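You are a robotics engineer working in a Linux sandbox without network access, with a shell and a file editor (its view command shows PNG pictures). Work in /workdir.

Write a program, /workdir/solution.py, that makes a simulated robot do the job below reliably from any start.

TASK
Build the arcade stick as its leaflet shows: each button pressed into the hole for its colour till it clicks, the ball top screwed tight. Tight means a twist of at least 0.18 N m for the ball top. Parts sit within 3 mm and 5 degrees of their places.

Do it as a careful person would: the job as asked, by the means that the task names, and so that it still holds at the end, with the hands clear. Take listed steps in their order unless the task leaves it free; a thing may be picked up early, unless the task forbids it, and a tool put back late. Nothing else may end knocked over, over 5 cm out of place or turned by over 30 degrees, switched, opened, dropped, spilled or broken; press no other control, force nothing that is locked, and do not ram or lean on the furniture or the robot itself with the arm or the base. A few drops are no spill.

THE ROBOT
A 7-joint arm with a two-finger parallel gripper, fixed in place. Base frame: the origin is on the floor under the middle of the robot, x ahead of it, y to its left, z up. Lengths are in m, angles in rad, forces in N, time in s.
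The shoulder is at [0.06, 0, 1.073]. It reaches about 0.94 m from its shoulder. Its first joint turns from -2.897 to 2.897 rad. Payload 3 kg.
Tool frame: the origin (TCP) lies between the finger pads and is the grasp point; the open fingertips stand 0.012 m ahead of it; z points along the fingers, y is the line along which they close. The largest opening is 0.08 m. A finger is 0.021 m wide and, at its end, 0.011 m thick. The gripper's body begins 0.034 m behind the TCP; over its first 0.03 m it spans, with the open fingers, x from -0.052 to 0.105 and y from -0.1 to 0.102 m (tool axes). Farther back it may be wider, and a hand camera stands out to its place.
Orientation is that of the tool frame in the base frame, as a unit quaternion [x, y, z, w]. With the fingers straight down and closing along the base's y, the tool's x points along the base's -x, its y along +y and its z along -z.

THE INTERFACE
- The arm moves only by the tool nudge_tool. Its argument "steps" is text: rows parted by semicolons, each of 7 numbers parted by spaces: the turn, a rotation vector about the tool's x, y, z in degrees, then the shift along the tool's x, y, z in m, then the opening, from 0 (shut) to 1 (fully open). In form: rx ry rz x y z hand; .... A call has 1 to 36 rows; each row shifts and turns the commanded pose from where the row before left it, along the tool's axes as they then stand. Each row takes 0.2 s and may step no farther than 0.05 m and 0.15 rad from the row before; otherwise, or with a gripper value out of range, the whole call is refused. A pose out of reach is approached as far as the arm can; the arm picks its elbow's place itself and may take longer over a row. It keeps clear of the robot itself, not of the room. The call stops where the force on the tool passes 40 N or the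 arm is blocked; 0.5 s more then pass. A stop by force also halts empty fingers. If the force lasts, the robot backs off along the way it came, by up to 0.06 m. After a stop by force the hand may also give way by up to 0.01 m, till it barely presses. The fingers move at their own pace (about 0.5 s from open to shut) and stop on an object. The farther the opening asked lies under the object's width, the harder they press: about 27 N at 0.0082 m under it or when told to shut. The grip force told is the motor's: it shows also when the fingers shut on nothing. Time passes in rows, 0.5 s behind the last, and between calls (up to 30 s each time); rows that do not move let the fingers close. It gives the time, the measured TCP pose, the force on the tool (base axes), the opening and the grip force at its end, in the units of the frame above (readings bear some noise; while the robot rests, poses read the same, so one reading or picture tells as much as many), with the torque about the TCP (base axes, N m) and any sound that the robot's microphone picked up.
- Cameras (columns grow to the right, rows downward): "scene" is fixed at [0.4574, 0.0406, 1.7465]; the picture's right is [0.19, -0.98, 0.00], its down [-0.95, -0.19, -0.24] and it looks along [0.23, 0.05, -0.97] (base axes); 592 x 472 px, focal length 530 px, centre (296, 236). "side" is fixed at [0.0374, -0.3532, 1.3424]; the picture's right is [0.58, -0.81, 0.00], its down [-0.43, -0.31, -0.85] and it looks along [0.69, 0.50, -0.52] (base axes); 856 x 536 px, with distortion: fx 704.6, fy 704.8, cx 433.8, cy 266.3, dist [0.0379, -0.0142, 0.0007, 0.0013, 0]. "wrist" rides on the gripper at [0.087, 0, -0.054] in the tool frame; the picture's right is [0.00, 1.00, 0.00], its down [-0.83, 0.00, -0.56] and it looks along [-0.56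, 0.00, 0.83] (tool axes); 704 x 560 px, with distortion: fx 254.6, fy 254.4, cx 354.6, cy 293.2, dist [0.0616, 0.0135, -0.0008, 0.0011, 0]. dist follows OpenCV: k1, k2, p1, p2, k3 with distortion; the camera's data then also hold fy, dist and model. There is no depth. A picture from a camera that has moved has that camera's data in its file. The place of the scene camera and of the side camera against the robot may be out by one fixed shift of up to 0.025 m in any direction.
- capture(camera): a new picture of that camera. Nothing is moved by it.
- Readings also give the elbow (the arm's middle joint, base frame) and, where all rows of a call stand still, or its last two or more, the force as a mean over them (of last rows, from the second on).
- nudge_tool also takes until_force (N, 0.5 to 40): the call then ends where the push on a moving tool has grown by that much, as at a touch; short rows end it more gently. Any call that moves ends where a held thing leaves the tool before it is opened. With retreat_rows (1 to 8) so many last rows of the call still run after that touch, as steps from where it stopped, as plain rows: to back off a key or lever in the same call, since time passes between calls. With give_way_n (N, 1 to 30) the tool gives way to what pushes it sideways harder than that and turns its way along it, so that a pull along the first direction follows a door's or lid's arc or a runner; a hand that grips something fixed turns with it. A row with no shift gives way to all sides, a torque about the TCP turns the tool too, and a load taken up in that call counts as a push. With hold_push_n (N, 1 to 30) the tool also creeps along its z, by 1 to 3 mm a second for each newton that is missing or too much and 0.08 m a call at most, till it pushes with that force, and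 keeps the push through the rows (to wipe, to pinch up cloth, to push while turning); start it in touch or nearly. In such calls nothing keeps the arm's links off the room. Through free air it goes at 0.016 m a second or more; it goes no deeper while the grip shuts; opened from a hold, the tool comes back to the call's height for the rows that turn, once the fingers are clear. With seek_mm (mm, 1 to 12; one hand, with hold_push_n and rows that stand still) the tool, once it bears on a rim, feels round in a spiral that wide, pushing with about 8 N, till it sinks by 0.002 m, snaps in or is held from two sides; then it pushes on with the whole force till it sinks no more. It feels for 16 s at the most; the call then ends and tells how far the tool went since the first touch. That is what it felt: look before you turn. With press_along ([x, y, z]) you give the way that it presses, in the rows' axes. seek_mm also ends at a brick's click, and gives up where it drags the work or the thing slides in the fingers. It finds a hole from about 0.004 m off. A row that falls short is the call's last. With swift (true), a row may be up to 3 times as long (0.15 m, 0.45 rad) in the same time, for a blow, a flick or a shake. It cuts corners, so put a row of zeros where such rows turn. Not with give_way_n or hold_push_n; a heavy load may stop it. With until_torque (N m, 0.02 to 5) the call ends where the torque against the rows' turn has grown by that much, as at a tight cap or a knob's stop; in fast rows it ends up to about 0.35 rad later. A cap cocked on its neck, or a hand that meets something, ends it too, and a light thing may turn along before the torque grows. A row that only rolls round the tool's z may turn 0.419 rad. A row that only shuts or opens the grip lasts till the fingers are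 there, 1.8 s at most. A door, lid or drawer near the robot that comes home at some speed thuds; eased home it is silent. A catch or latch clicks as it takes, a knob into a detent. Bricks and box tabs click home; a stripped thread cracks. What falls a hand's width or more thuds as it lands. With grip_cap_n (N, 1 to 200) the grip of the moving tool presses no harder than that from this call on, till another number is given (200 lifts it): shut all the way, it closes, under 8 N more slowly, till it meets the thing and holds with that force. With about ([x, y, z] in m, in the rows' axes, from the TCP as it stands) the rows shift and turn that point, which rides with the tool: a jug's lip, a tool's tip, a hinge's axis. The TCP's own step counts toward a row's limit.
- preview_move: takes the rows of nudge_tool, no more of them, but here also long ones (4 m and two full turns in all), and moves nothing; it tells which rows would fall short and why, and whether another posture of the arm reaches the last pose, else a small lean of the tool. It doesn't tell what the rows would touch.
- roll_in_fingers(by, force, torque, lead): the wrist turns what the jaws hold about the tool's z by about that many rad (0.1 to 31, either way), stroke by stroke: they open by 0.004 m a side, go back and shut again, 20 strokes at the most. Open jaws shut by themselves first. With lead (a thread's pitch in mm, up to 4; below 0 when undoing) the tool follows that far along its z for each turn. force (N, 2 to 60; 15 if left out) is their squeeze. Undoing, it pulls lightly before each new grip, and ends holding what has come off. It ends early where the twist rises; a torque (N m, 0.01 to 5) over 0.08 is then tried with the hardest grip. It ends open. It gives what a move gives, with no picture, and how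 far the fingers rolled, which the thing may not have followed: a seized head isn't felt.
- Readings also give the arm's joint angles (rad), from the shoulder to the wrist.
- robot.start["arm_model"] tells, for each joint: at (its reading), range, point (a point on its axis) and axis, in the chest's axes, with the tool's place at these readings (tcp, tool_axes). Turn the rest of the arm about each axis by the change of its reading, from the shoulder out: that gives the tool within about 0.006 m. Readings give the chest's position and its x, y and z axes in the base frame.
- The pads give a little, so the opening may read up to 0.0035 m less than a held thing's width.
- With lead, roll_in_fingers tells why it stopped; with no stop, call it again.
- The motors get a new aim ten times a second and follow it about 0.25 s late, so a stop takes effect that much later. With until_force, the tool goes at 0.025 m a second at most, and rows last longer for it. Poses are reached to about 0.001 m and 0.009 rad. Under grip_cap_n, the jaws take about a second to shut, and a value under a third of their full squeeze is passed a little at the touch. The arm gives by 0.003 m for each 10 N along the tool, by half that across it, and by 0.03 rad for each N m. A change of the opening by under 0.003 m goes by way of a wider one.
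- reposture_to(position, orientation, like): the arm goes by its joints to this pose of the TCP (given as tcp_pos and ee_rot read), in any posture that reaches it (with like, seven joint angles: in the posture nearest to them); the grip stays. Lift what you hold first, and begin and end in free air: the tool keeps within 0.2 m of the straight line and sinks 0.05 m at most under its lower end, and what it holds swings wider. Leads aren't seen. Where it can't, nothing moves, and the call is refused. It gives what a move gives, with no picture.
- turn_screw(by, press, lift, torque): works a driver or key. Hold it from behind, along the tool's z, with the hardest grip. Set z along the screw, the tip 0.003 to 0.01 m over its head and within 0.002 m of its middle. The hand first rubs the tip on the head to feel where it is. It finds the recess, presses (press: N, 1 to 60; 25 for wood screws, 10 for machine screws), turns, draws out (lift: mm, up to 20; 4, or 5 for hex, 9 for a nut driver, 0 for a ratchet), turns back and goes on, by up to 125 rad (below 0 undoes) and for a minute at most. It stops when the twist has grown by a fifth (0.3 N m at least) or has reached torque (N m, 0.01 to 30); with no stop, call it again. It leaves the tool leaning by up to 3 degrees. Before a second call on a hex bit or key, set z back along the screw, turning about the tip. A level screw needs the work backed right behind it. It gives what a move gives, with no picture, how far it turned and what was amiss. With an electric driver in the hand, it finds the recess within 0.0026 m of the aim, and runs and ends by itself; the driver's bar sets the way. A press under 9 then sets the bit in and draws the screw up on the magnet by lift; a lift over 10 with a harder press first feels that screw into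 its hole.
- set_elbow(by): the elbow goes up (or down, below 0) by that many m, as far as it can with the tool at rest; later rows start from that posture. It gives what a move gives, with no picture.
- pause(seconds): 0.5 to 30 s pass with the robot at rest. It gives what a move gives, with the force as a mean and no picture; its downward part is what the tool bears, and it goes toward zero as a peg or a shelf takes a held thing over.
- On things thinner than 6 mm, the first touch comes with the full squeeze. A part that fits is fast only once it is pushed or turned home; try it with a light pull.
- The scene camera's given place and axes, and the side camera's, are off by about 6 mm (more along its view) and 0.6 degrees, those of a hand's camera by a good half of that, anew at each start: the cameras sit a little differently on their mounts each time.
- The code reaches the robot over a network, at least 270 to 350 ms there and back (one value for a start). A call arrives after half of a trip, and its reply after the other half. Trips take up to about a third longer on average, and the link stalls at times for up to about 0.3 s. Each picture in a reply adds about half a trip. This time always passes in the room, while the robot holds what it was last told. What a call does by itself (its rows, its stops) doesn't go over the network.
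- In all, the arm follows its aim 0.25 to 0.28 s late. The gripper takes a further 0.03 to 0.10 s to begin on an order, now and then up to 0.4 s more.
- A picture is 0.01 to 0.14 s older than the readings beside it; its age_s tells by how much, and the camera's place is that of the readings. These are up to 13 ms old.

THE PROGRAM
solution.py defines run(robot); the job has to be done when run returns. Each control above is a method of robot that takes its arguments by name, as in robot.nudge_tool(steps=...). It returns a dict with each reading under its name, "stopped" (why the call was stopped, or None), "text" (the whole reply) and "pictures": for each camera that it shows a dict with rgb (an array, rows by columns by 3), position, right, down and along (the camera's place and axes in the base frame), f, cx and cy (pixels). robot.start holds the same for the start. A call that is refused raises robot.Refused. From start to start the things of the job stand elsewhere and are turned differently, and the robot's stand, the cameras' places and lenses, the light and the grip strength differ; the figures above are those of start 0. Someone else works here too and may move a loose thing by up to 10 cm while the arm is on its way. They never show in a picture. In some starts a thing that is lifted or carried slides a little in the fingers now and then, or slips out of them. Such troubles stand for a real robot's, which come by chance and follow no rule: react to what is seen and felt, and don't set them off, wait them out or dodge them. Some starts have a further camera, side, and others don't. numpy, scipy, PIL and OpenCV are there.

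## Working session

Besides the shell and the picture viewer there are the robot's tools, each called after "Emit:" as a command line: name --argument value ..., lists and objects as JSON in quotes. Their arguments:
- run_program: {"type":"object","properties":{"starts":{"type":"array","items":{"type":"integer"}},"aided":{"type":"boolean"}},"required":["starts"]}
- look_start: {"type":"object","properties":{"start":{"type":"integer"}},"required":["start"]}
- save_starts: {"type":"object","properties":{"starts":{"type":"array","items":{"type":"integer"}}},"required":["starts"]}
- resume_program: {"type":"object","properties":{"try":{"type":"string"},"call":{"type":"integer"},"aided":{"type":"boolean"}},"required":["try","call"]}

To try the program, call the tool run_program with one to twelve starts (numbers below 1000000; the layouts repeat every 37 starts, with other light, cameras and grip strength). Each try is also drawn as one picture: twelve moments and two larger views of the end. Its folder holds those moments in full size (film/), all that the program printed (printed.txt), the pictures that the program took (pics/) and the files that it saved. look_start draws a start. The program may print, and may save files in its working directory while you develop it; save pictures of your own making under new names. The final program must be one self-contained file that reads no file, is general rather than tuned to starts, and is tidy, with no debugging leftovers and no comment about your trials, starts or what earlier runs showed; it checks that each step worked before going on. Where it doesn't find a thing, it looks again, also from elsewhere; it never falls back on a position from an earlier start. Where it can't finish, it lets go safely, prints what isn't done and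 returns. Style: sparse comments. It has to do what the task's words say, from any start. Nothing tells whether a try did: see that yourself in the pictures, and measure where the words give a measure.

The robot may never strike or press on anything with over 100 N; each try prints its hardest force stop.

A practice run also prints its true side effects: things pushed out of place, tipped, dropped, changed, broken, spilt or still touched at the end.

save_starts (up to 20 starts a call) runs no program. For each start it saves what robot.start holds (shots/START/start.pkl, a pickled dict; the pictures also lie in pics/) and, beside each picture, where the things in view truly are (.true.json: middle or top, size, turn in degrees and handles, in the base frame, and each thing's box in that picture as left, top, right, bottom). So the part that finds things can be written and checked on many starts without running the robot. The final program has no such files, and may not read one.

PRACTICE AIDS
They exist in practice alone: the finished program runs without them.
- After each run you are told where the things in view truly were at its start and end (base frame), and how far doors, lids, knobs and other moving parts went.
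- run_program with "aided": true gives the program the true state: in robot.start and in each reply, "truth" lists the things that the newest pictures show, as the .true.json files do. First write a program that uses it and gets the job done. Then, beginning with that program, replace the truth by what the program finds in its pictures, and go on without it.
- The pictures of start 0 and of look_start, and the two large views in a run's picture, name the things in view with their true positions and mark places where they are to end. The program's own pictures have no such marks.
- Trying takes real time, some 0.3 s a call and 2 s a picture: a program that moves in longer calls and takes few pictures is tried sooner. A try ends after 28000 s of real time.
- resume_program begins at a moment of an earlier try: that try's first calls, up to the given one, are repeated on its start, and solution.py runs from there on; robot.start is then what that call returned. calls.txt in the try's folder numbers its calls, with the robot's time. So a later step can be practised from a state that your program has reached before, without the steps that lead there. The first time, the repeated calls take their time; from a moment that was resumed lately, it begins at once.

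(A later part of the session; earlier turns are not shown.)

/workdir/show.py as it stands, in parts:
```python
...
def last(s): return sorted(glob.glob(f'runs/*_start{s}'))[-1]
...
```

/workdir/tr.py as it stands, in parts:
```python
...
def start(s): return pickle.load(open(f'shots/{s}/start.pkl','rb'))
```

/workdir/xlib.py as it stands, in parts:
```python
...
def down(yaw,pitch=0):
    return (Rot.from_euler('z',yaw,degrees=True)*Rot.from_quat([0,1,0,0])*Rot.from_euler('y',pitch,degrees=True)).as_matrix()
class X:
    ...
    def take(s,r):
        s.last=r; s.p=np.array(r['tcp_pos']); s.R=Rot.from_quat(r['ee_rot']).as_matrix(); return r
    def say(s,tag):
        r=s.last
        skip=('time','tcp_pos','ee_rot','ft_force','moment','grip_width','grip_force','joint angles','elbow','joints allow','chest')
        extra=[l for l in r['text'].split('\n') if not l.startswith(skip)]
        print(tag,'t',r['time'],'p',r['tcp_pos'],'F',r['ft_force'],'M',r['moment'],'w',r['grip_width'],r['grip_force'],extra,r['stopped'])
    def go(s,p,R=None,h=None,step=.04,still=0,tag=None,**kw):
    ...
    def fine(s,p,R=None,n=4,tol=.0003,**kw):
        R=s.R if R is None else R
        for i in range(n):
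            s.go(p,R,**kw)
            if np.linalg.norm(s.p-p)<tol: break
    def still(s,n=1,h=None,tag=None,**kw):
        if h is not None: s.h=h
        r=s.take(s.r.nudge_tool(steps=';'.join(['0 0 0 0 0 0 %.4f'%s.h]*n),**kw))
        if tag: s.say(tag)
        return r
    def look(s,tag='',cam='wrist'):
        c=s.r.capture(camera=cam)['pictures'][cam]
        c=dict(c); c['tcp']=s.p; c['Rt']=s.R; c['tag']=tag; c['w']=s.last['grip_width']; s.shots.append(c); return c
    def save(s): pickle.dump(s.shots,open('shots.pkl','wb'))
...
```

Emit:
resume_program --try "runs/007_start9" --call 59 --aided true

```text
start 9: the program ran to its end; ended at 238 s after 33 calls; force stops 0; side effects: none; picture: runs/010_start9/film.png
truly, at the start (base frame, m): arcade stick case middle [0.429, 0.206, 0.786], turned -88.0 degrees; shaft sleeve middle [0.675, 0.454, 0.754], turned 1.0 degrees; dust washer middle [0.608, 0.44, 0.763], turned -92.0 degrees; arcade button middle [0.395, 0.605, 0.753], turned -138.0 degrees; arcade button middle [0.432, 0.483, 0.753], turned 141.0 degrees; arcade button middle [0.701, 0.403, 0.753], turned 153.0 degrees; arcade button middle [0.345, 0.45, 0.753], turned -51.0 degrees; arcade button middle [0.403, 0.546, 0.753], turned -82.0 degrees; arcade button middle [0.54, 0.425, 0.753], turned -84.0 degrees; arcade button middle [0.599, 0.604, 0.753], turned -64.0 degrees; arcade button middle [0.524, 0.511, 0.753], turned 163.0 degrees; small start button middle [0.373, 0.395, 0.753], turned -7.0 degrees; ball top middle [0.605, 0.24, 0.756], turned -138.0 degrees; peg stand middle [0.609, 0.445, 0.753], turned -92.0 degrees; thumb nut middle [0.375, -0.03, 0.762], turned -90.0 degrees
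truly, at the end (base frame, m): arcade stick case middle [0.429, 0.207, 0.786], turned -88.0 degrees; shaft sleeve middle [0.418, 0.291, 0.808], turned 1.0 degrees; dust washer middle [0.418, 0.291, 0.795], turned -92.0 degrees; arcade button middle [0.395, 0.605, 0.753], turned -138.0 degrees; arcade button middle [0.432, 0.483, 0.753], turned 141.0 degrees; arcade button middle [0.701, 0.403, 0.753], turned 153.0 degrees; arcade button middle [0.345, 0.45, 0.753], turned -51.0 degrees; arcade button middle [0.403, 0.546, 0.753], turned -82.0 degrees; arcade button middle [0.54, 0.425, 0.753], turned -84.0 degrees; arcade button middle [0.599, 0.604, 0.753], turned -64.0 degrees; arcade button middle [0.524, 0.511, 0.753], turned 163.0 degrees; small start button middle [0.373, 0.395, 0.753], turned -7.0 degrees; ball top middle [0.418, 0.291, 0.838], turned 146.0 degrees; peg stand middle [0.613, 0.434, 0.753], turned -93.0 degrees; thumb nut middle [0.375, -0.03, 0.762], turned -90.0 degrees; memory stick middle [0.498, -0.031, 0.769], turned -90.0 degrees
[0.593, 0.313, 0.756]
shut t 99.3 p [0.5955, 0.3153, 0.7628] F [-2.8, 2.0, 20.8] M [0.6, 0.11, 0.14] w 0.033 37.2 ['mean force: [-3.29, 0.0, 21.32]'] None
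lift t 101.4 p [0.5919, 0.3131, 0.8693] F [0.3, 0.2, -0.5] M [0.0, -0.03, 0.01] w 0.033 37.2 [] None
ball t 110.3 p [0.4186, 0.2902, 0.8535] F [-1.1, 0.0, 1.4] M [-0.01, 0.02, 0.01] w 0.033 36.3 ["stopped in row 3: the force on the tool changed by as much as was asked; the commanded pose now lies on the row's line, as far along as the tool got"] stopped in row 3: the force on the tool changed by as much as was asked; the commanded pose now lies on the row's line, as far along as the tool got
   TRUE [([0.416, 0.29, 0.848], 2, -138.0, [0.831, 0.865])]
roll t 174.9 p [0.4181, 0.2912, 0.8508] F [-0.1, -0.4, 0.0] M [0.0, 0.01, 0.0] w 0.0513 0.0 ['mean force: [-0.1, 0.16, 0.13]', 'fingers rolled: 16.93', 'strokes: 6'] None
   TRUE [([0.418, 0.291, 0.84], 0, -25.0, [0.823, 0.856])]
roll t 234.7 p [0.418, 0.2908, 0.8485] F [0.0, -0.6, 0.4] M [0.01, 0.01, 0.01] w 0.0514 0.1 ['mean force: [0.11, 0.03, 0.24]', 'fingers rolled: 9.477', 'strokes: 6', 'stopped: the twist at the wrist rose to the torque asked for'] the twist at the wrist rose to the torque asked for
   TRUE [([0.418, 0.291, 0.838], 0, 146.0, [0.822, 0.855])]
   TRUE [([0.418, 0.291, 0.838], 0, 146.0, [0.822, 0.855])]
```

```bash
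cd /workdir
cat > solution.py <<'E'
import sys; sys.path.insert(0,'/workdir')
from xlib import *
def run(robot):
    x=X(robot)
    c=np.array([a for a in robot.start['truth'] if 'case' in a['name']][0]['centre'])
    if c[1]>0:
        x.go([.39,.25,1.0],down(30),h=0); x.go([.39,.25,.93],down(90),h=0)
        def probe(R,z0,y=.25):
            x.go([.39,y,.93],R,still=1); x.go([.39,y,z0],R,still=1)
            for i in range(3):
                r=x.go([.39,y,x.p[2]-.017],R,step=.0005,until_force=2.5)
                if r['stopped']: break
            x.say('touch'); print(r['joint angles'],x.R[:,2].round(3)); x.go([.39,y,x.p[2]-.002],R,step=.001,tag='push'); x.go([.39,y,.93],R)
        probe(down(90,72),.85); probe(down(90,60),.84)
        x.go([.39,.25,.95],down(90)); x.go([.39,.25,.95],down(10)); x.go([.39,.25,.95],down(-60))
        probe(down(-60,-45),.86,.22); probe(down(-60,-30),.835,.22)
        print([a['centre'] for a in robot.capture(camera='side')['truth'] if 'case' in a['name']])
    else:
        def ball():
            return [a for a in robot.capture(camera='side')['truth'] if 'ball' in a['name']][0]
        b=ball()['centre']; x.go([b[0],b[1],1.0],down(0))
        for k in range(3):
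          for j in range(2):
            b=ball()['centre']; x.go([b[0],b[1],.84],down(45,-20),h=.65,still=1)
          b=ball()['centre']; p=np.array([b[0],b[1],.758])
          x.fine(p,down(45,-20),still=1); x.look('at'); x.still(1,h=0,tag='shut')
          x.go(p+[0,0,.03]); x.go(p+[0,0,.03],down(45,25),still=1); x.fine(p+[0,0,.001],still=1); x.say('down'); a=ball(); print(a['centre'],a['tilt'],a['yaw'])
          x.still(1,h=.5); x.look('open')
          for i in range(3): a=ball(); print(a['centre'],a['tilt'],a['yaw']); x.still(8)
          x.still(1,h=.65); x.go(p+[0,0,.08]); a=ball(); print(a['centre'],a['tilt'],a['yaw'])
        x.save()
E
```

```text
(no output)
```

Emit:
run_program --starts '[16,36]' --aided true

```text
start 16: the program ran to its end; ended at 94 s after 30 calls; force stops 0; side effects: none; picture: runs/011_start16/film.png
truly, at the start (base frame, m): arcade stick case middle [0.389, 0.212, 0.786], turned 85.0 degrees; shaft sleeve middle [0.457, 0.58, 0.754], turned 152.0 degrees; dust washer middle [0.627, 0.435, 0.763], turned -92.0 degrees; arcade button middle [0.394, 0.594, 0.753], turned 4.0 degrees; arcade button middle [0.394, 0.455, 0.753], turned 34.0 degrees; arcade button middle [0.586, 0.25, 0.753], turned -47.0 degrees; arcade button middle [0.575, 0.626, 0.753], turned -138.0 degrees; arcade button middle [0.661, 0.623, 0.753], turned 132.0 degrees; arcade button middle [0.333, 0.471, 0.753], turned 143.0 degrees; arcade button middle [0.294, 0.575, 0.753], turned 53.0 degrees; arcade button middle [0.491, 0.474, 0.753], turned 105.0 degrees; small start button middle [0.53, 0.36, 0.753], turned -104.0 degrees; ball top middle [0.495, 0.652, 0.756], turned -93.0 degrees
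truly, at the end (base frame, m): arcade stick case middle [0.389, 0.212, 0.786], turned 85.0 degrees; shaft sleeve middle [0.457, 0.58, 0.754], turned 152.0 degrees; dust washer middle [0.627, 0.435, 0.763], turned -92.0 degrees; arcade button middle [0.394, 0.594, 0.753], turned 4.0 degrees; arcade button middle [0.394, 0.455, 0.753], turned 34.0 degrees; arcade button middle [0.586, 0.25, 0.753], turned -47.0 degrees; arcade button middle [0.575, 0.626, 0.753], turned -138.0 degrees; arcade button middle [0.661, 0.623, 0.753], turned 132.0 degrees; arcade button middle [0.333, 0.471, 0.753], turned 143.0 degrees; arcade button middle [0.294, 0.575, 0.753], turned 53.0 degrees; arcade button middle [0.491, 0.474, 0.753], turned 105.0 degrees; small start button middle [0.53, 0.36, 0.753], turned -104.0 degrees; ball top middle [0.495, 0.652, 0.756], turned -93.0 degrees; memory stick middle [0.448, 0.019, 0.769], turned -90.0 degrees; thumb nut middle [0.325, 0.02, 0.762], turned -90.0 degrees; thumb nut middle [0.325, -0.016, 0.762], turned -90.0 degrees
touch t 19.4 p [0.3896, 0.249, 0.8297] F [0.0, 0.3, 0.1] M [-0.01, 0.0, -0.04] w 0.0 25.2 ["stopped in row 6: the force on the tool changed by as much as was asked; the commanded pose now lies on the row's line, as far along as the tool got"] stopped in row 6: the force on the tool changed by as much as was asked; the commanded pose now lies on the row's line, as far along as the tool got
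[1.141, 0.679, -0.206, 1.981, -0.51, 1.614, -0.368] [ 0.002 -0.951 -0.308]
push t 20.9 p [0.3896, 0.2488, 0.8293] F [-1.7, -3.9, 5.4] M [0.27, -0.07, 0.04] w 0.0 25.9 [] None
touch t 37.7 p [0.3883, 0.2494, 0.8163] F [-0.7, -0.2, -1.1] M [0.0, 0.01, -0.01] w 0.0 26.4 ["stopped in row 16: the force on the tool changed by as much as was asked; the commanded pose now lies on the row's line, as far along as the tool got"] stopped in row 16: the force on the tool changed by as much as was asked; the commanded pose now lies on the row's line, as far along as the tool got
[1.101, 0.578, -0.199, 2.1, -0.483, 1.395, -0.358] [-0.002 -0.865 -0.501]
push t 39.2 p [0.3907, 0.249, 0.8158] F [-2.8, 0.8, 5.1] M [0.3, 0.05, 0.17] w 0.0 25.6 [] None
touch t 69.2 p [0.3894, 0.2204, 0.8268] F [-0.2, -0.8, -0.2] M [0.01, 0.05, -0.02] w 0.0 25.6 ["stopped in row 33: the force on the tool changed by as much as was asked; the commanded pose now lies on the row's line, as far along as the tool got"] stopped in row 33: the force on the tool changed by as much as was asked; the commanded pose now lies on the row's line, as far along as the tool got
[-0.873, -0.967, 1.95, 2.574, 0.374, 0.649, 1.761] [ 0.352 -0.614 -0.707]
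push t 70.7 p [0.3905, 0.2204, 0.8255] F [-0.4, 1.2, 3.4] M [0.38, 0.24, -0.01] w 0.0 25.6 [] None
touch t 89.7 p [0.3881, 0.2187, 0.805] F [-2.3, 0.4, 1.6] M [-0.03, -0.02, -0.01] w 0.0 25.9 ["stopped in row 28: the force on the tool changed by as much as was asked; the commanded pose now lies on the row's line, as far along as the tool got"] stopped in row 28: the force on the tool changed by as much as was asked; the commanded pose now lies on the row's line, as far along as the tool got
[-1.047, -0.737, 2.028, 2.637, 0.449, 0.449, 1.627] [ 0.251 -0.434 -0.865]
push t 91.5 p [0.3883, 0.2187, 0.8049] F [-6.8, -5.6, 8.7] M [-0.03, -0.02, -0.08] w 0.0 25.9 [] None
[[0.389, 0.212, 0.786]]

start 36: the program ran to its end; ended at 106 s after 89 calls; force stops 13, the hardest at 61 N; side effects: none; picture: runs/011_start36/film.png
truly, at the start (base frame, m): arcade stick case middle [0.471, -0.123, 0.786], turned -135.0 degrees; shaft sleeve middle [0.587, -0.263, 0.754], turned -146.0 degrees; dust washer middle [0.749, -0.057, 0.763], turned -136.0 degrees; arcade button middle [0.831, -0.103, 0.753], turned 4.0 degrees; arcade button middle [0.565, 0.14, 0.753], turned -5.0 degrees; arcade button middle [0.624, 0.106, 0.753], turned -21.0 degrees; arcade button middle [0.709, 0.063, 0.753], turned 67.0 degrees; arcade button middle [0.679, 0.141, 0.753], turned -156.0 degrees; arcade button middle [0.652, 0.226, 0.753], turned 16.0 degrees; arcade button middle [0.506, 0.099, 0.753], turned -48.0 degrees; arcade button middle [0.795, 0.122, 0.753], turned -172.0 degrees; small start button middle [0.571, 0.068, 0.753], turned 148.0 degrees; ball top middle [0.646, -0.172, 0.756], turned 165.0 degrees; memory stick middle [0.33, -0.304, 0.769],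 turned -135.0 degrees; graphics card middle [0.348, -0.459, 0.805], turned -135.0 degrees; memory stick middle [0.295, -0.339, 0.769], turned -135.0 degrees
truly, at the end (base frame, m): arcade stick case middle [0.471, -0.123, 0.786], turned -135.0 degrees; shaft sleeve middle [0.587, -0.263, 0.754], turned -146.0 degrees; arcade button middle [0.831, -0.103, 0.753], turned 4.0 degrees; arcade button middle [0.565, 0.14, 0.753], turned -5.0 degrees; arcade button middle [0.624, 0.106, 0.753], turned -21.0 degrees; arcade button middle [0.709, 0.063, 0.753], turned 67.0 degrees; arcade button middle [0.679, 0.141, 0.753], turned -156.0 degrees; arcade button middle [0.652, 0.226, 0.753], turned 16.0 degrees; arcade button middle [0.506, 0.099, 0.753], turned -48.0 degrees; arcade button middle [0.795, 0.122, 0.753], turned -172.0 degrees; small start button middle [0.571, 0.068, 0.753], turned 148.0 degrees; ball top middle [0.644, -0.188, 0.756], turned 84.0 degrees; peg stand middle [0.753, -0.054, 0.753], turned -136.0 degrees; leaflet middle [0.833, -0.294, 0.873], turned -136.0 degrees; glue stick middle [0.523, -0.431, 0.788], turned -135.0 degrees; cotton bud pot middle [0.601, -0.488, 0.787], turned -135.0 degrees
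shut t 14.4 p [0.6461, -0.1734, 0.7722] F [-0.5, 0.0, 1.7] M [-0.04, -0.04, -0.01] w 0.0315 40.9 ['mean force: [-3.9, 3.38, 31.2]', 'stops so far: 3, the hardest at 50 N', 'stopped in row 1: the force on the tool passed its limit at 40 N (the readings are from after the stop); the commanded pose is now the measured one'] stopped in row 1: the force on the tool passed its limit at 40 N (the readings are from after the stop); the commanded pose is now the measured one
down t 22.5 p [0.6488, -0.1708, 0.774] F [0.5, -4.4, 35.7] M [2.44, 0.78, 0.12] w 0.0312 41.0 ['stops so far: 5, the hardest at 58 N'] None
[0.641, -0.178, 0.761] 107 156.0
[0.642, -0.183, 0.756] 118 164.0
[0.642, -0.183, 0.756] 118 164.0
[0.642, -0.183, 0.756] 118 164.0
[0.642, -0.183, 0.756] 118 164.0
shut t 49.7 p [0.6423, -0.1837, 0.7709] F [4.0, 1.2, 27.8] M [0.84, 1.93, -0.13] w 0.0324 40.6 ['mean force: [2.71, 0.94, 28.69]', 'stops so far: 7, the hardest at 58 N'] None
down t 57.6 p [0.6442, -0.1821, 0.7728] F [-5.4, 0.1, 32.6] M [2.27, 0.76, 0.36] w 0.0324 40.4 ['stops so far: 9, the hardest at 61 N'] None
[0.638, -0.188, 0.762] 76 127.0
[0.644, -0.186, 0.757] 59 98.0
[0.644, -0.186, 0.757] 58 98.0
[0.644, -0.186, 0.757] 58 97.0
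[0.645, -0.187, 0.757] 58 95.0
shut t 83.4 p [0.6459, -0.1891, 0.7703] F [4.5, 1.7, 25.9] M [0.59, 2.12, -0.19] w 0.0327 40.6 ['mean force: [4.11, 0.95, 25.49]', 'stops so far: 11, the hardest at 61 N'] None
down t 91.5 p [0.6464, -0.1872, 0.7707] F [-5.5, -2.1, 29.1] M [2.39, 0.53, 0.56] w 0.0322 40.6 ['stops so far: 13, the hardest at 61 N'] None
[0.641, -0.193, 0.76] 19 81.0
[0.644, -0.188, 0.756] 0 84.0
[0.644, -0.188, 0.756] 0 84.0
[0.644, -0.188, 0.756] 0 84.0
[0.644, -0.188, 0.756] 0 84.0
```

```bash
cd /workdir
cat > solution.py <<'E'
import sys; sys.path.insert(0,'/workdir')
from xlib import *
def run(robot):
    x=X(robot); log=[]
    def go(p,R,**k):
        q=x.last['joint angles']; a=(x.p,x.R)
        x.go(p,R,still=1,**k); log.append((q,a,(np.array(p),R),x.last['joint angles']))
    def look(tag):
        r=robot.capture(camera='wrist'); c=dict(r['pictures']['wrist']); c.update(tcp=x.p,Rt=x.R,tag=tag,w=x.last['grip_width'],truth=r['truth']); x.shots.append(c)
    s=robot.start['pictures']['scene']; aim=s['position']+s['along']*(.74-s['position'][2])/s['along'][2]
    az=np.degrees(np.arctan2(aim[1],aim[0]-.06))
    pol=lambda a,r,z:np.array([.06+r*np.cos(np.radians(a)),r*np.sin(np.radians(a)),z])
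    a0=np.degrees(np.arctan2(x.p[1],x.p[0]-.06))
    go(pol((a0+az)/2,.38,1.17),down((a0+az)/4))
    for d in (0,25,-25):
        go(pol(az+d,.40,1.2),down(az+d)); look('over')
    T=robot.start['truth']
    cs=[a for a in T if 'case' in a['name']][0]; c=np.array(cs['centre'])
    az=np.degrees(np.arctan2(c[1],c[0]-.06))
    go([c[0],c[1],1.05],down(az)); look('case')
    for yaw,pitch,z in ((0,0,.95),(0,35,.92),(90,0,.9),(175,0,.9),(175,-30,.93)):
        R=down(az+yaw,pitch)
        go(np.array([c[0],c[1],z])-R[:,0]*[.03,.03,0],R); look('case')
    go([c[0],c[1],1.05],down(az+85))
    w=np.array([a for a in T if 'washer' in a['name']][0]['centre'])
    aw=np.degrees(np.arctan2(w[1],w[0]-.06))
    go(pol(aw,.6,1.0),down(aw)); look('mid')
    x.take(robot.set_elbow(by=.2)); log.append(x.last['joint angles'])
    go(pol(aw+15,.45,1.0),down(aw+15)); look('mid')
    x.save(); pickle.dump((log,robot.start['arm_model'],T),open('log.pkl','wb'))
E
```

```text
(no output)
```

Emit:
run_program --starts '[37,42,44,47,52,53,56,63,65,68,72,73]' --aided true

```text
start 37: the program ran to its end; ended at 38 s after 25 calls; force stops 0; side effects: none; picture: runs/012_start37/film.png
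truly, at the start (base frame, m): arcade stick case middle [0.562, -0.096, 0.786], turned -53.0 degrees; shaft sleeve middle [0.57, 0.194, 0.754], turned -110.0 degrees; dust washer middle [0.814, 0.008, 0.763], turned -141.0 degrees; arcade button middle [0.649, 0.067, 0.753], turned -121.0 degrees; arcade button middle [0.734, 0.172, 0.753], turned -131.0 degrees; arcade button middle [0.861, -0.074, 0.753], turned -81.0 degrees; arcade button middle [0.77, 0.266, 0.753], turned 176.0 degrees; arcade button middle [0.803, 0.17, 0.753], turned -137.0 degrees; arcade button middle [0.707, 0.118, 0.753], turned 83.0 degrees; arcade button middle [0.912, 0.138, 0.753], turned -89.0 degrees; arcade button middle [0.655, 0.196, 0.753], turned 33.0 degrees; small start button middle [0.928, 0.002, 0.753], turned 171.0 degrees; ball top middle [0.802, -0.116, 0.756], turned 39.0 degrees
truly, at the end (base frame, m): arcade stick case middle [0.562, -0.096, 0.786], turned -53.0 degrees; shaft sleeve middle [0.57, 0.194, 0.754], turned -110.0 degrees; dust washer middle [0.814, 0.008, 0.763], turned -141.0 degrees; arcade button middle [0.649, 0.067, 0.753], turned -121.0 degrees; arcade button middle [0.734, 0.172, 0.753], turned -131.0 degrees; arcade button middle [0.861, -0.074, 0.753], turned -81.0 degrees; arcade button middle [0.77, 0.266, 0.753], turned 176.0 degrees; arcade button middle [0.803, 0.17, 0.753], turned -137.0 degrees; arcade button middle [0.707, 0.118, 0.753], turned 83.0 degrees; arcade button middle [0.912, 0.138, 0.753], turned -89.0 degrees; arcade button middle [0.655, 0.196, 0.753], turned 33.0 degrees; small start button middle [0.928, 0.002, 0.753], turned 171.0 degrees; ball top middle [0.802, -0.116, 0.756], turned 39.0 degrees; thumb nut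 middle [0.315, -0.145, 0.762], turned -135.0 degrees; thumb nut middle [0.289, -0.17, 0.762], turned -135.0 degrees; peg stand middle [0.818, 0.011, 0.753], turned -141.0 degrees

start 42: the program ran to its end; ended at 38 s after 25 calls; force stops 0; side effects: none; picture: runs/012_start42/film.png
truly, at the start (base frame, m): arcade stick case middle [0.561, 0.176, 0.786], turned -176.0 degrees; shaft sleeve middle [0.374, 0.26, 0.754], turned -32.0 degrees; dust washer middle [0.629, 0.467, 0.763], turned -90.0 degrees; arcade button middle [0.487, 0.401, 0.753], turned -5.0 degrees; arcade button middle [0.415, 0.461, 0.753], turned -14.0 degrees; arcade button middle [0.523, 0.574, 0.753], turned 6.0 degrees; arcade button middle [0.436, 0.542, 0.753], turned -107.0 degrees; arcade button middle [0.543, 0.512, 0.753], turned -72.0 degrees; arcade button middle [0.486, 0.461, 0.753], turned 113.0 degrees; arcade button middle [0.34, 0.394, 0.753], turned 107.0 degrees; arcade button middle [0.363, 0.147, 0.753], turned 27.0 degrees; small start button middle [0.7, 0.453, 0.753], turned 35.0 degrees; ball top middle [0.399, 0.34, 0.756], turned -114.0 degrees; memory stick middle [0.498, -0.031, 0.769], turned -90.0 degrees; glue stick middle [0.725, 0.015, 0.788], turned -90.0 degrees; thumb nut middle [0.375, -0.03, 0.762], turned -90.0 degrees
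truly, at the end (base frame, m): arcade stick case middle [0.561, 0.176, 0.786], turned -176.0 degrees; shaft sleeve middle [0.374, 0.26, 0.754], turned -32.0 degrees; dust washer middle [0.629, 0.467, 0.763], turned -90.0 degrees; arcade button middle [0.487, 0.401, 0.753], turned -5.0 degrees; arcade button middle [0.415, 0.461, 0.753], turned -14.0 degrees; arcade button middle [0.523, 0.574, 0.753], turned 6.0 degrees; arcade button middle [0.436, 0.542, 0.753], turned -107.0 degrees; arcade button middle [0.543, 0.512, 0.753], turned -72.0 degrees; arcade button middle [0.486, 0.461, 0.753], turned 113.0 degrees; arcade button middle [0.34, 0.394, 0.753], turned 107.0 degrees; arcade button middle [0.363, 0.147, 0.753], turned 27.0 degrees; small start button middle [0.7, 0.453, 0.753], turned 35.0 degrees; ball top middle [0.399, 0.34, 0.756], turned -114.0 degrees; peg stand middle [0.629, 0.472, 0.753], turned -90.0 degrees

start 44: the program ran to its end; ended at 40 s after 25 calls; force stops 0; side effects: none; picture: runs/012_start44/film.png
truly, at the start (base frame, m): arcade stick case middle [0.385, 0.361, 0.786], turned -48.0 degrees; shaft sleeve middle [0.437, 0.583, 0.754], turned -78.0 degrees; dust washer middle [0.342, 0.674, 0.763], turned -45.0 degrees; arcade button middle [0.091, 0.582, 0.753], turned -20.0 degrees; arcade button middle [0.306, 0.574, 0.753], turned -21.0 degrees; arcade button middle [0.315, 0.834, 0.753], turned 132.0 degrees; arcade button middle [0.222, 0.522, 0.753], turned 37.0 degrees; arcade button middle [0.174, 0.726, 0.753], turned -92.0 degrees; arcade button middle [0.413, 0.7, 0.753], turned -8.0 degrees; arcade button middle [0.257, 0.646, 0.753], turned 144.0 degrees; arcade button middle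 [0.491, 0.533, 0.753], turned 104.0 degrees; small start button middle [0.118, 0.535, 0.753], turned 40.0 degrees; ball top middle [0.195, 0.59, 0.756], turned 110.0 degrees; peg stand middle [0.338, 0.677, 0.753], turned -45.0 degrees; thumb nut middle [0.499, 0.173, 0.762], turned -45.0 degrees
truly, at the end (base frame, m): arcade stick case middle [0.385, 0.361, 0.786], turned -48.0 degrees; shaft sleeve middle [0.437, 0.583, 0.754], turned -78.0 degrees; dust washer middle [0.342, 0.674, 0.763], turned -45.0 degrees; arcade button middle [0.091, 0.582, 0.753], turned -20.0 degrees; arcade button middle [0.306, 0.574, 0.753], turned -21.0 degrees; arcade button middle [0.315, 0.834, 0.753], turned 132.0 degrees; arcade button middle [0.222, 0.522, 0.753], turned 37.0 degrees; arcade button middle [0.174, 0.726, 0.753], turned -92.0 degrees; arcade button middle [0.413, 0.7, 0.753], turned -8.0 degrees; arcade button middle [0.257, 0.646, 0.753], turned 144.0 degrees; arcade button middle [0.491, 0.533, 0.753], turned 104.0 degrees; small start button middle [0.118, 0.535, 0.753], turned 40.0 degrees; ball top middle [0.195, 0.59, 0.756], turned 110.0 degrees; peg stand middle [0.338, 0.677, 0.753], turned -45.0 degrees

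start 47: the program ran to its end; ended at 39 s after 25 calls; force stops 0; side effects: none; picture: runs/012_start47/film.png
truly, at the start (base frame, m): arcade stick case middle [0.48, 0.249, 0.786], turned -94.0 degrees; shaft sleeve middle [0.74, 0.489, 0.754], turned -125.0 degrees; dust washer middle [0.662, 0.512, 0.763], turned -95.0 degrees; arcade button middle [0.532, 0.499, 0.753], turned 177.0 degrees; arcade button middle [0.461, 0.492, 0.753], turned 128.0 degrees; arcade button middle [0.58, 0.557, 0.753], turned 19.0 degrees; arcade button middle [0.482, 0.559, 0.753], turned 15.0 degrees; arcade button middle [0.548, 0.635, 0.753], turned -45.0 degrees; arcade button middle [0.744, 0.359, 0.753], turned 0.0 degrees; arcade button middle [0.385, 0.51, 0.753], turned 40.0 degrees; arcade button middle [0.749, 0.549, 0.753], turned -170.0 degrees; small start button middle [0.68, 0.223, 0.753], turned 87.0 degrees; ball top middle [0.56, 0.584, 0.757], turned -119.0 degrees; peg stand middle [0.662, 0.517, 0.753], turned -95.0 degrees
truly, at the end (base frame, m): arcade stick case middle [0.505, 0.311, 0.786], turned -94.0 degrees; shaft sleeve middle [0.74, 0.489, 0.754], turned -125.0 degrees; dust washer middle [0.662, 0.512, 0.763], turned -95.0 degrees; arcade button middle [0.532, 0.499, 0.753], turned 177.0 degrees; arcade button middle [0.461, 0.492, 0.753], turned 128.0 degrees; arcade button middle [0.58, 0.557, 0.753], turned 19.0 degrees; arcade button middle [0.482, 0.559, 0.753], turned 15.0 degrees; arcade button middle [0.548, 0.635, 0.753], turned -45.0 degrees; arcade button middle [0.744, 0.359, 0.753], turned 0.0 degrees; arcade button middle [0.385, 0.51, 0.753], turned 40.0 degrees; arcade button middle [0.749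, 0.549, 0.753], turned -170.0 degrees; small start button middle [0.68, 0.223, 0.753], turned 87.0 degrees; ball top middle [0.56, 0.584, 0.757], turned -119.0 degrees; thumb nut middle [0.425, 0.02, 0.762], turned -90.0 degrees

start 52: the program ran to its end; ended at 38 s after 25 calls; force stops 0; side effects: none; picture: runs/012_start52/film.png
truly, at the start (base frame, m): arcade stick case middle [0.442, 0.122, 0.786], turned -92.0 degrees; shaft sleeve middle [0.455, 0.335, 0.754], turned -176.0 degrees; dust washer middle [0.575, 0.401, 0.763], turned -96.0 degrees; arcade button middle [0.311, 0.437, 0.753], turned 175.0 degrees; arcade button middle [0.273, 0.55, 0.753], turned -175.0 degrees; arcade button middle [0.609, 0.269, 0.753], turned 92.0 degrees; arcade button middle [0.478, 0.428, 0.753], turned 56.0 degrees; arcade button middle [0.443, 0.492, 0.753], turned -1.0 degrees; arcade button middle [0.298, 0.362, 0.753], turned 123.0 degrees; arcade button middle [0.364, 0.469, 0.753], turned -178.0 degrees; arcade button middle [0.36, 0.344, 0.753], turned 35.0 degrees; small start button middle [0.416, 0.308, 0.753], turned 14.0 degrees; ball top middle [0.479, 0.489, 0.756], turned -10.0 degrees; memory stick middle [0.448, -0.081, 0.769], turned -90.0 degrees; thumb nut middle [0.325, -0.08, 0.762], turned -90.0 degrees; thumb nut middle [0.325, -0.116, 0.762], turned -90.0 degrees
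truly, at the end (base frame, m): arcade stick case middle [0.442, 0.122, 0.786], turned -92.0 degrees; shaft sleeve middle [0.455, 0.335, 0.754], turned -176.0 degrees; dust washer middle [0.575, 0.401, 0.763], turned -96.0 degrees; arcade button middle [0.311, 0.437, 0.753], turned 175.0 degrees; arcade button middle [0.273, 0.55, 0.753], turned -175.0 degrees; arcade button middle [0.609, 0.269, 0.753], turned 92.0 degrees; arcade button middle [0.478, 0.428, 0.753], turned 56.0 degrees; arcade button middle [0.443, 0.492, 0.753], turned -1.0 degrees; arcade button middle [0.298, 0.362, 0.753], turned 123.0 degrees; arcade button middle [0.364, 0.469, 0.753], turned -178.0 degrees; arcade button middle [0.36, 0.344, 0.753], turned 35.0 degrees; small start button middle [0.416, 0.308, 0.753], turned 14.0 degrees; ball top middle [0.479, 0.489, 0.756], turned -10.0 degrees; peg stand middle [0.576, 0.406, 0.753], turned -96.0 degrees

start 53: the program ran to its end; ended at 37 s after 25 calls; force stops 0; side effects: none; picture: runs/012_start53/film.png
truly, at the start (base frame, m): arcade stick case middle [0.389, 0.212, 0.786], turned 85.0 degrees; shaft sleeve middle [0.456, 0.58, 0.754], turned 152.0 degrees; dust washer middle [0.627, 0.435, 0.763], turned -92.0 degrees; arcade button middle [0.394, 0.595, 0.753], turned 4.0 degrees; arcade button middle [0.394, 0.455, 0.753], turned 34.0 degrees; arcade button middle [0.586, 0.25, 0.753], turned -46.0 degrees; arcade button middle [0.575, 0.626, 0.753], turned -138.0 degrees; arcade button middle [0.66, 0.623, 0.753], turned 132.0 degrees; arcade button middle [0.333, 0.471, 0.753], turned 143.0 degrees; arcade button middle [0.294, 0.575, 0.753], turned 53.0 degrees; arcade button middle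 [0.49, 0.474, 0.753], turned 105.0 degrees; small start button middle [0.53, 0.361, 0.753], turned -104.0 degrees; ball top middle [0.495, 0.652, 0.756], turned -93.0 degrees
truly, at the end (base frame, m): arcade stick case middle [0.389, 0.212, 0.786], turned 85.0 degrees; shaft sleeve middle [0.456, 0.58, 0.754], turned 152.0 degrees; dust washer middle [0.627, 0.435, 0.763], turned -92.0 degrees; arcade button middle [0.394, 0.595, 0.753], turned 4.0 degrees; arcade button middle [0.394, 0.455, 0.753], turned 34.0 degrees; arcade button middle [0.586, 0.25, 0.753], turned -46.0 degrees; arcade button middle [0.575, 0.626, 0.753], turned -138.0 degrees; arcade button middle [0.66, 0.623, 0.753], turned 132.0 degrees; arcade button middle [0.333, 0.471, 0.753], turned 143.0 degrees; arcade button middle [0.294, 0.575, 0.753], turned 53.0 degrees; arcade button middle [0.49, 0.474, 0.753], turned 105.0 degrees; small start button middle [0.53, 0.361, 0.753], turned -104.0 degrees; ball top middle [0.495, 0.652, 0.756], turned -93.0 degrees; peg stand middle [0.627, 0.44, 0.753], turned -92.0 degrees; thumb nut middle [0.325, 0.02, 0.762], turned -90.0 degrees; memory stick middle [0.448, 0.019, 0.769], turned -90.0 degrees

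start 56: the program ran to its end; ended at 39 s after 25 calls; force stops 0; side effects: none; picture: runs/012_start56/film.png
truly, at the start (base frame, m): arcade stick case middle [0.198, -0.501, 0.786], turned -178.0 degrees; shaft sleeve middle [0.419, -0.751, 0.754], turned -116.0 degrees; dust washer middle [0.432, -0.664, 0.763], turned 179.0 degrees; arcade button middle [0.476, -0.486, 0.753], turned 164.0 degrees; arcade button middle [0.581, -0.375, 0.753], turned 91.0 degrees; arcade button middle [0.36, -0.738, 0.753], turned -51.0 degrees; arcade button middle [0.491, -0.407, 0.753], turned -16.0 degrees; arcade button middle [0.444, -0.584, 0.753], turned -61.0 degrees; arcade button middle [0.391, -0.482, 0.753], turned 35.0 degrees; arcade button middle [0.583, -0.48, 0.753], turned -10.0 degrees; arcade button middle [0.169, -0.681, 0.753], turned 125.0 degrees; small start button middle [0.466, -0.739, 0.753], turned 0.0 degrees; ball top middle [0.533, -0.564, 0.756], turned 54.0 degrees
truly, at the end (base frame, m): arcade stick case middle [0.198, -0.501, 0.786], turned -178.0 degrees; shaft sleeve middle [0.419, -0.751, 0.754], turned -116.0 degrees; dust washer middle [0.432, -0.664, 0.763], turned 179.0 degrees; arcade button middle [0.476, -0.486, 0.753], turned 164.0 degrees; arcade button middle [0.581, -0.375, 0.753], turned 91.0 degrees; arcade button middle [0.36, -0.738, 0.753], turned -51.0 degrees; arcade button middle [0.491, -0.407, 0.753], turned -16.0 degrees; arcade button middle [0.444, -0.584, 0.753], turned -61.0 degrees; arcade button middle [0.391, -0.482, 0.753], turned 35.0 degrees; arcade button middle [0.583, -0.48, 0.753], turned -10.0 degrees; arcade button middle [0.169, -0.681, 0.753], turned 125.0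 degrees; small start button middle [0.466, -0.739, 0.753], turned 0.0 degrees; ball top middle [0.533, -0.564, 0.756], turned 54.0 degrees; peg stand middle [0.437, -0.664, 0.753], turned 179.0 degrees

start 63: the program ran to its end; ended at 39 s after 25 calls; force stops 0; side effects: none; picture: runs/012_start63/film.png
truly, at the start (base frame, m): arcade stick case middle [0.404, -0.222, 0.786], turned -134.0 degrees; shaft sleeve middle [0.62, -0.011, 0.754], turned 48.0 degrees; dust washer middle [0.692, -0.127, 0.763], turned -131.0 degrees; arcade button middle [0.487, 0.047, 0.753], turned -155.0 degrees; arcade button middle [0.497, 0.119, 0.753], turned -135.0 degrees; arcade button middle [0.568, -0.321, 0.753], turned -146.0 degrees; arcade button middle [0.593, 0.036, 0.753], turned -120.0 degrees; arcade button middle [0.549, 0.084, 0.753], turned -57.0 degrees; arcade button middle [0.651, 0.114, 0.753], turned 67.0 degrees; arcade button middle [0.541, -0.071, 0.753], turned 87.0 degrees; arcade button middle [0.362, -0.036, 0.753], turned 56.0 degrees; small start button middle [0.711, 0.046, 0.753], turned -67.0 degrees; ball top middle [0.61, 0.164, 0.756], turned 114.0 degrees
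truly, at the end (base frame, m): arcade stick case middle [0.404, -0.222, 0.786], turned -134.0 degrees; shaft sleeve middle [0.62, -0.011, 0.754], turned 48.0 degrees; dust washer middle [0.692, -0.127, 0.763], turned -131.0 degrees; arcade button middle [0.487, 0.047, 0.753], turned -155.0 degrees; arcade button middle [0.497, 0.119, 0.753], turned -135.0 degrees; arcade button middle [0.568, -0.321, 0.753], turned -146.0 degrees; arcade button middle [0.593, 0.036, 0.753], turned -120.0 degrees; arcade button middle [0.549, 0.084, 0.753], turned -57.0 degrees; arcade button middle [0.651, 0.114, 0.753], turned 67.0 degrees; arcade button middle [0.541, -0.071, 0.753], turned 87.0 degrees; arcade button middle [0.362, -0.036, 0.753], turned 56.0 degrees; small start button middle [0.711, 0.046, 0.753], turned -67.0 degrees; ball top middle [0.61, 0.164, 0.756], turned 114.0 degrees; peg stand middle [0.695, -0.123, 0.753], turned -131.0 degrees

start 65: the program ran to its end; ended at 39 s after 25 calls; force stops 0; side effects: none; picture: runs/012_start65/film.png
truly, at the start (base frame, m): arcade stick case middle [0.204, -0.419, 0.786], turned -114.0 degrees; shaft sleeve middle [0.476, -0.617, 0.754], turned 55.0 degrees; dust washer middle [0.469, -0.552, 0.763], turned -176.0 degrees; arcade button middle [0.531, -0.455, 0.753], turned -101.0 degrees; arcade button middle [0.457, -0.297, 0.753], turned -51.0 degrees; arcade button middle [0.628, -0.596, 0.753], turned -47.0 degrees; arcade button middle [0.637, -0.293, 0.753], turned -174.0 degrees; arcade button middle [0.634, -0.408, 0.753], turned 175.0 degrees; arcade button middle [0.471, -0.362, 0.753], turned -145.0 degrees; arcade button middle [0.388, -0.362, 0.753], turned -157.0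 degrees; arcade button middle [0.652, -0.493, 0.753], turned -118.0 degrees; small start button middle [0.534, -0.308, 0.753], turned 176.0 degrees; ball top middle [0.449, -0.446, 0.756], turned 17.0 degrees
truly, at the end (base frame, m): arcade stick case middle [0.204, -0.419, 0.786], turned -114.0 degrees; shaft sleeve middle [0.476, -0.617, 0.754], turned 55.0 degrees; dust washer middle [0.469, -0.552, 0.763], turned -176.0 degrees; arcade button middle [0.531, -0.455, 0.753], turned -101.0 degrees; arcade button middle [0.457, -0.297, 0.753], turned -51.0 degrees; arcade button middle [0.628, -0.596, 0.753], turned -47.0 degrees; arcade button middle [0.637, -0.293, 0.753], turned -174.0 degrees; arcade button middle [0.634, -0.408, 0.753], turned 175.0 degrees; arcade button middle [0.471, -0.362, 0.753], turned -145.0 degrees; arcade button middle [0.388, -0.362, 0.753], turned -157.0 degrees; arcade button middle [0.652, -0.493, 0.753], turned -118.0 degrees; small start button middle [0.534, -0.308, 0.753], turned 176.0 degrees; ball top middle [0.449, -0.446, 0.756], turned 17.0 degrees; peg stand middle [0.474, -0.551, 0.753], turned -176.0 degrees

start 68: the program ran to its end; ended at 39 s after 25 calls; force stops 0; side effects: none; picture: runs/012_start68/film.png
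truly, at the start (base frame, m): arcade stick case middle [0.332, 0.299, 0.786], turned -46.0 degrees; shaft sleeve middle [0.168, 0.482, 0.754], turned -172.0 degrees; dust washer middle [0.263, 0.591, 0.763], turned -49.0 degrees; arcade button middle [0.081, 0.528, 0.753], turned 127.0 degrees; arcade button middle [0.203, 0.439, 0.753], turned -104.0 degrees; arcade button middle [0.154, 0.569, 0.753], turned 67.0 degrees; arcade button middle [0.068, 0.673, 0.753], turned -179.0 degrees; arcade button middle [0.259, 0.706, 0.753], turned -2.0 degrees; arcade button middle [0.09, 0.356, 0.753], turned -95.0 degrees; arcade button middle [0.249, 0.499, 0.753], turned 126.0 degrees; arcade button middle [0.155, 0.407, 0.753], turned -131.0 degrees; small start button middle [0.019, 0.583, 0.753], turned 91.0 degrees; ball top middle [0.12, 0.633, 0.756], turned -44.0 degrees; memory stick middle [0.516, 0.189, 0.769], turned -45.0 degrees; thumb nut middle [0.428, 0.103, 0.762], turned -45.0 degrees; memory stick middle [0.551, 0.153, 0.769], turned -45.0 degrees
truly, at the end (base frame, m): arcade stick case middle [0.332, 0.299, 0.786], turned -46.0 degrees; shaft sleeve middle [0.168, 0.482, 0.754], turned -172.0 degrees; dust washer middle [0.263, 0.591, 0.763], turned -49.0 degrees; arcade button middle [0.081, 0.528, 0.753], turned 127.0 degrees; arcade button middle [0.203, 0.439, 0.753], turned -104.0 degrees; arcade button middle [0.154, 0.569, 0.753], turned 67.0 degrees; arcade button middle [0.068, 0.673, 0.753], turned -179.0 degrees; arcade button middle [0.259, 0.706, 0.753], turned -2.0 degrees; arcade button middle [0.09, 0.356, 0.753], turned -95.0 degrees; arcade button middle [0.249, 0.499, 0.753], turned 126.0 degrees; arcade button middle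 [0.155, 0.407, 0.753], turned -131.0 degrees; small start button middle [0.019, 0.583, 0.753], turned 91.0 degrees; ball top middle [0.12, 0.633, 0.756], turned -44.0 degrees; peg stand middle [0.26, 0.595, 0.753], turned -49.0 degrees

start 72: the program ran to its end; ended at 39 s after 25 calls; force stops 0; side effects: none; picture: runs/012_start72/film.png
truly, at the start (base frame, m): arcade stick case middle [0.45, -0.136, 0.786], turned -137.0 degrees; shaft sleeve middle [0.642, -0.053, 0.747], turned 30.0 degrees; dust washer middle [0.736, -0.047, 0.763], turned -146.0 degrees; arcade button middle [0.667, -0.234, 0.753], turned 172.0 degrees; arcade button middle [0.486, 0.083, 0.753], turned -131.0 degrees; arcade button middle [0.79, 0.114, 0.753], turned 8.0 degrees; arcade button middle [0.66, 0.068, 0.753], turned 121.0 degrees; arcade button middle [0.554, 0.138, 0.753], turned 137.0 degrees; arcade button middle [0.754, -0.159, 0.753], turned 70.0 degrees; arcade button middle [0.604, -0.198, 0.753], turned -163.0 degrees; arcade button middle [0.89, 0.016, 0.753], turned -143.0 degrees; small start button middle [0.595, -0.027, 0.753], turned 118.0 degrees; ball top middle [0.697, 0.216, 0.756], turned 30.0 degrees
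truly, at the end (base frame, m): arcade stick case middle [0.45, -0.136, 0.786], turned -137.0 degrees; shaft sleeve middle [0.642, -0.053, 0.747], turned 30.0 degrees; dust washer middle [0.736, -0.047, 0.763], turned -146.0 degrees; arcade button middle [0.667, -0.234, 0.753], turned 172.0 degrees; arcade button middle [0.486, 0.083, 0.753], turned -131.0 degrees; arcade button middle [0.79, 0.114, 0.753], turned 8.0 degrees; arcade button middle [0.66, 0.068, 0.753], turned 121.0 degrees; arcade button middle [0.554, 0.138, 0.753], turned 137.0 degrees; arcade button middle [0.754, -0.159, 0.753], turned 70.0 degrees; arcade button middle [0.604, -0.198, 0.753], turned -163.0 degrees; arcade button middle [0.89, 0.016, 0.753], turned -143.0 degrees; small start button middle [0.595, -0.027, 0.753], turned 118.0 degrees; ball top middle [0.697, 0.216, 0.756], turned 30.0 degrees; peg stand middle [0.741, -0.044, 0.753], turned -146.0 degrees

start 73: the program ran to its end; ended at 38 s after 25 calls; force stops 0; side effects: none; picture: runs/012_start73/film.png
truly, at the start (base frame, m): arcade stick case middle [0.471, -0.123, 0.786], turned -135.0 degrees; shaft sleeve middle [0.587, -0.263, 0.754], turned -146.0 degrees; dust washer middle [0.749, -0.057, 0.763], turned -136.0 degrees; arcade button middle [0.831, -0.103, 0.753], turned 4.0 degrees; arcade button middle [0.565, 0.14, 0.753], turned -5.0 degrees; arcade button middle [0.624, 0.106, 0.753], turned -21.0 degrees; arcade button middle [0.709, 0.063, 0.753], turned 67.0 degrees; arcade button middle [0.679, 0.141, 0.753], turned -156.0 degrees; arcade button middle [0.652, 0.226, 0.753], turned 16.0 degrees; arcade button middle [0.506, 0.099, 0.753], turned -48.0 degrees; arcade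 button middle [0.795, 0.122, 0.753], turned -172.0 degrees; small start button middle [0.571, 0.068, 0.753], turned 148.0 degrees; ball top middle [0.646, -0.172, 0.756], turned 165.0 degrees; memory stick middle [0.33, -0.304, 0.769], turned -135.0 degrees; memory stick middle [0.295, -0.339, 0.769], turned -135.0 degrees; graphics card middle [0.348, -0.459, 0.805], turned -135.0 degrees
truly, at the end (base frame, m): arcade stick case middle [0.471, -0.123, 0.786], turned -135.0 degrees; shaft sleeve middle [0.587, -0.263, 0.754], turned -146.0 degrees; dust washer middle [0.749, -0.057, 0.763], turned -136.0 degrees; arcade button middle [0.831, -0.103, 0.753], turned 4.0 degrees; arcade button middle [0.565, 0.14, 0.753], turned -5.0 degrees; arcade button middle [0.624, 0.106, 0.753], turned -21.0 degrees; arcade button middle [0.709, 0.063, 0.753], turned 67.0 degrees; arcade button middle [0.679, 0.141, 0.753], turned -156.0 degrees; arcade button middle [0.652, 0.226, 0.753], turned 16.0 degrees; arcade button middle [0.506, 0.099, 0.753], turned -48.0 degrees; arcade button middle [0.795, 0.122, 0.753], turned -172.0 degrees; small start button middle [0.571, 0.068, 0.753], turned 148.0 degrees; ball top middle [0.646, -0.172, 0.756], turned 165.0 degrees; peg stand middle [0.753, -0.054, 0.753], turned -136.0 degrees
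```

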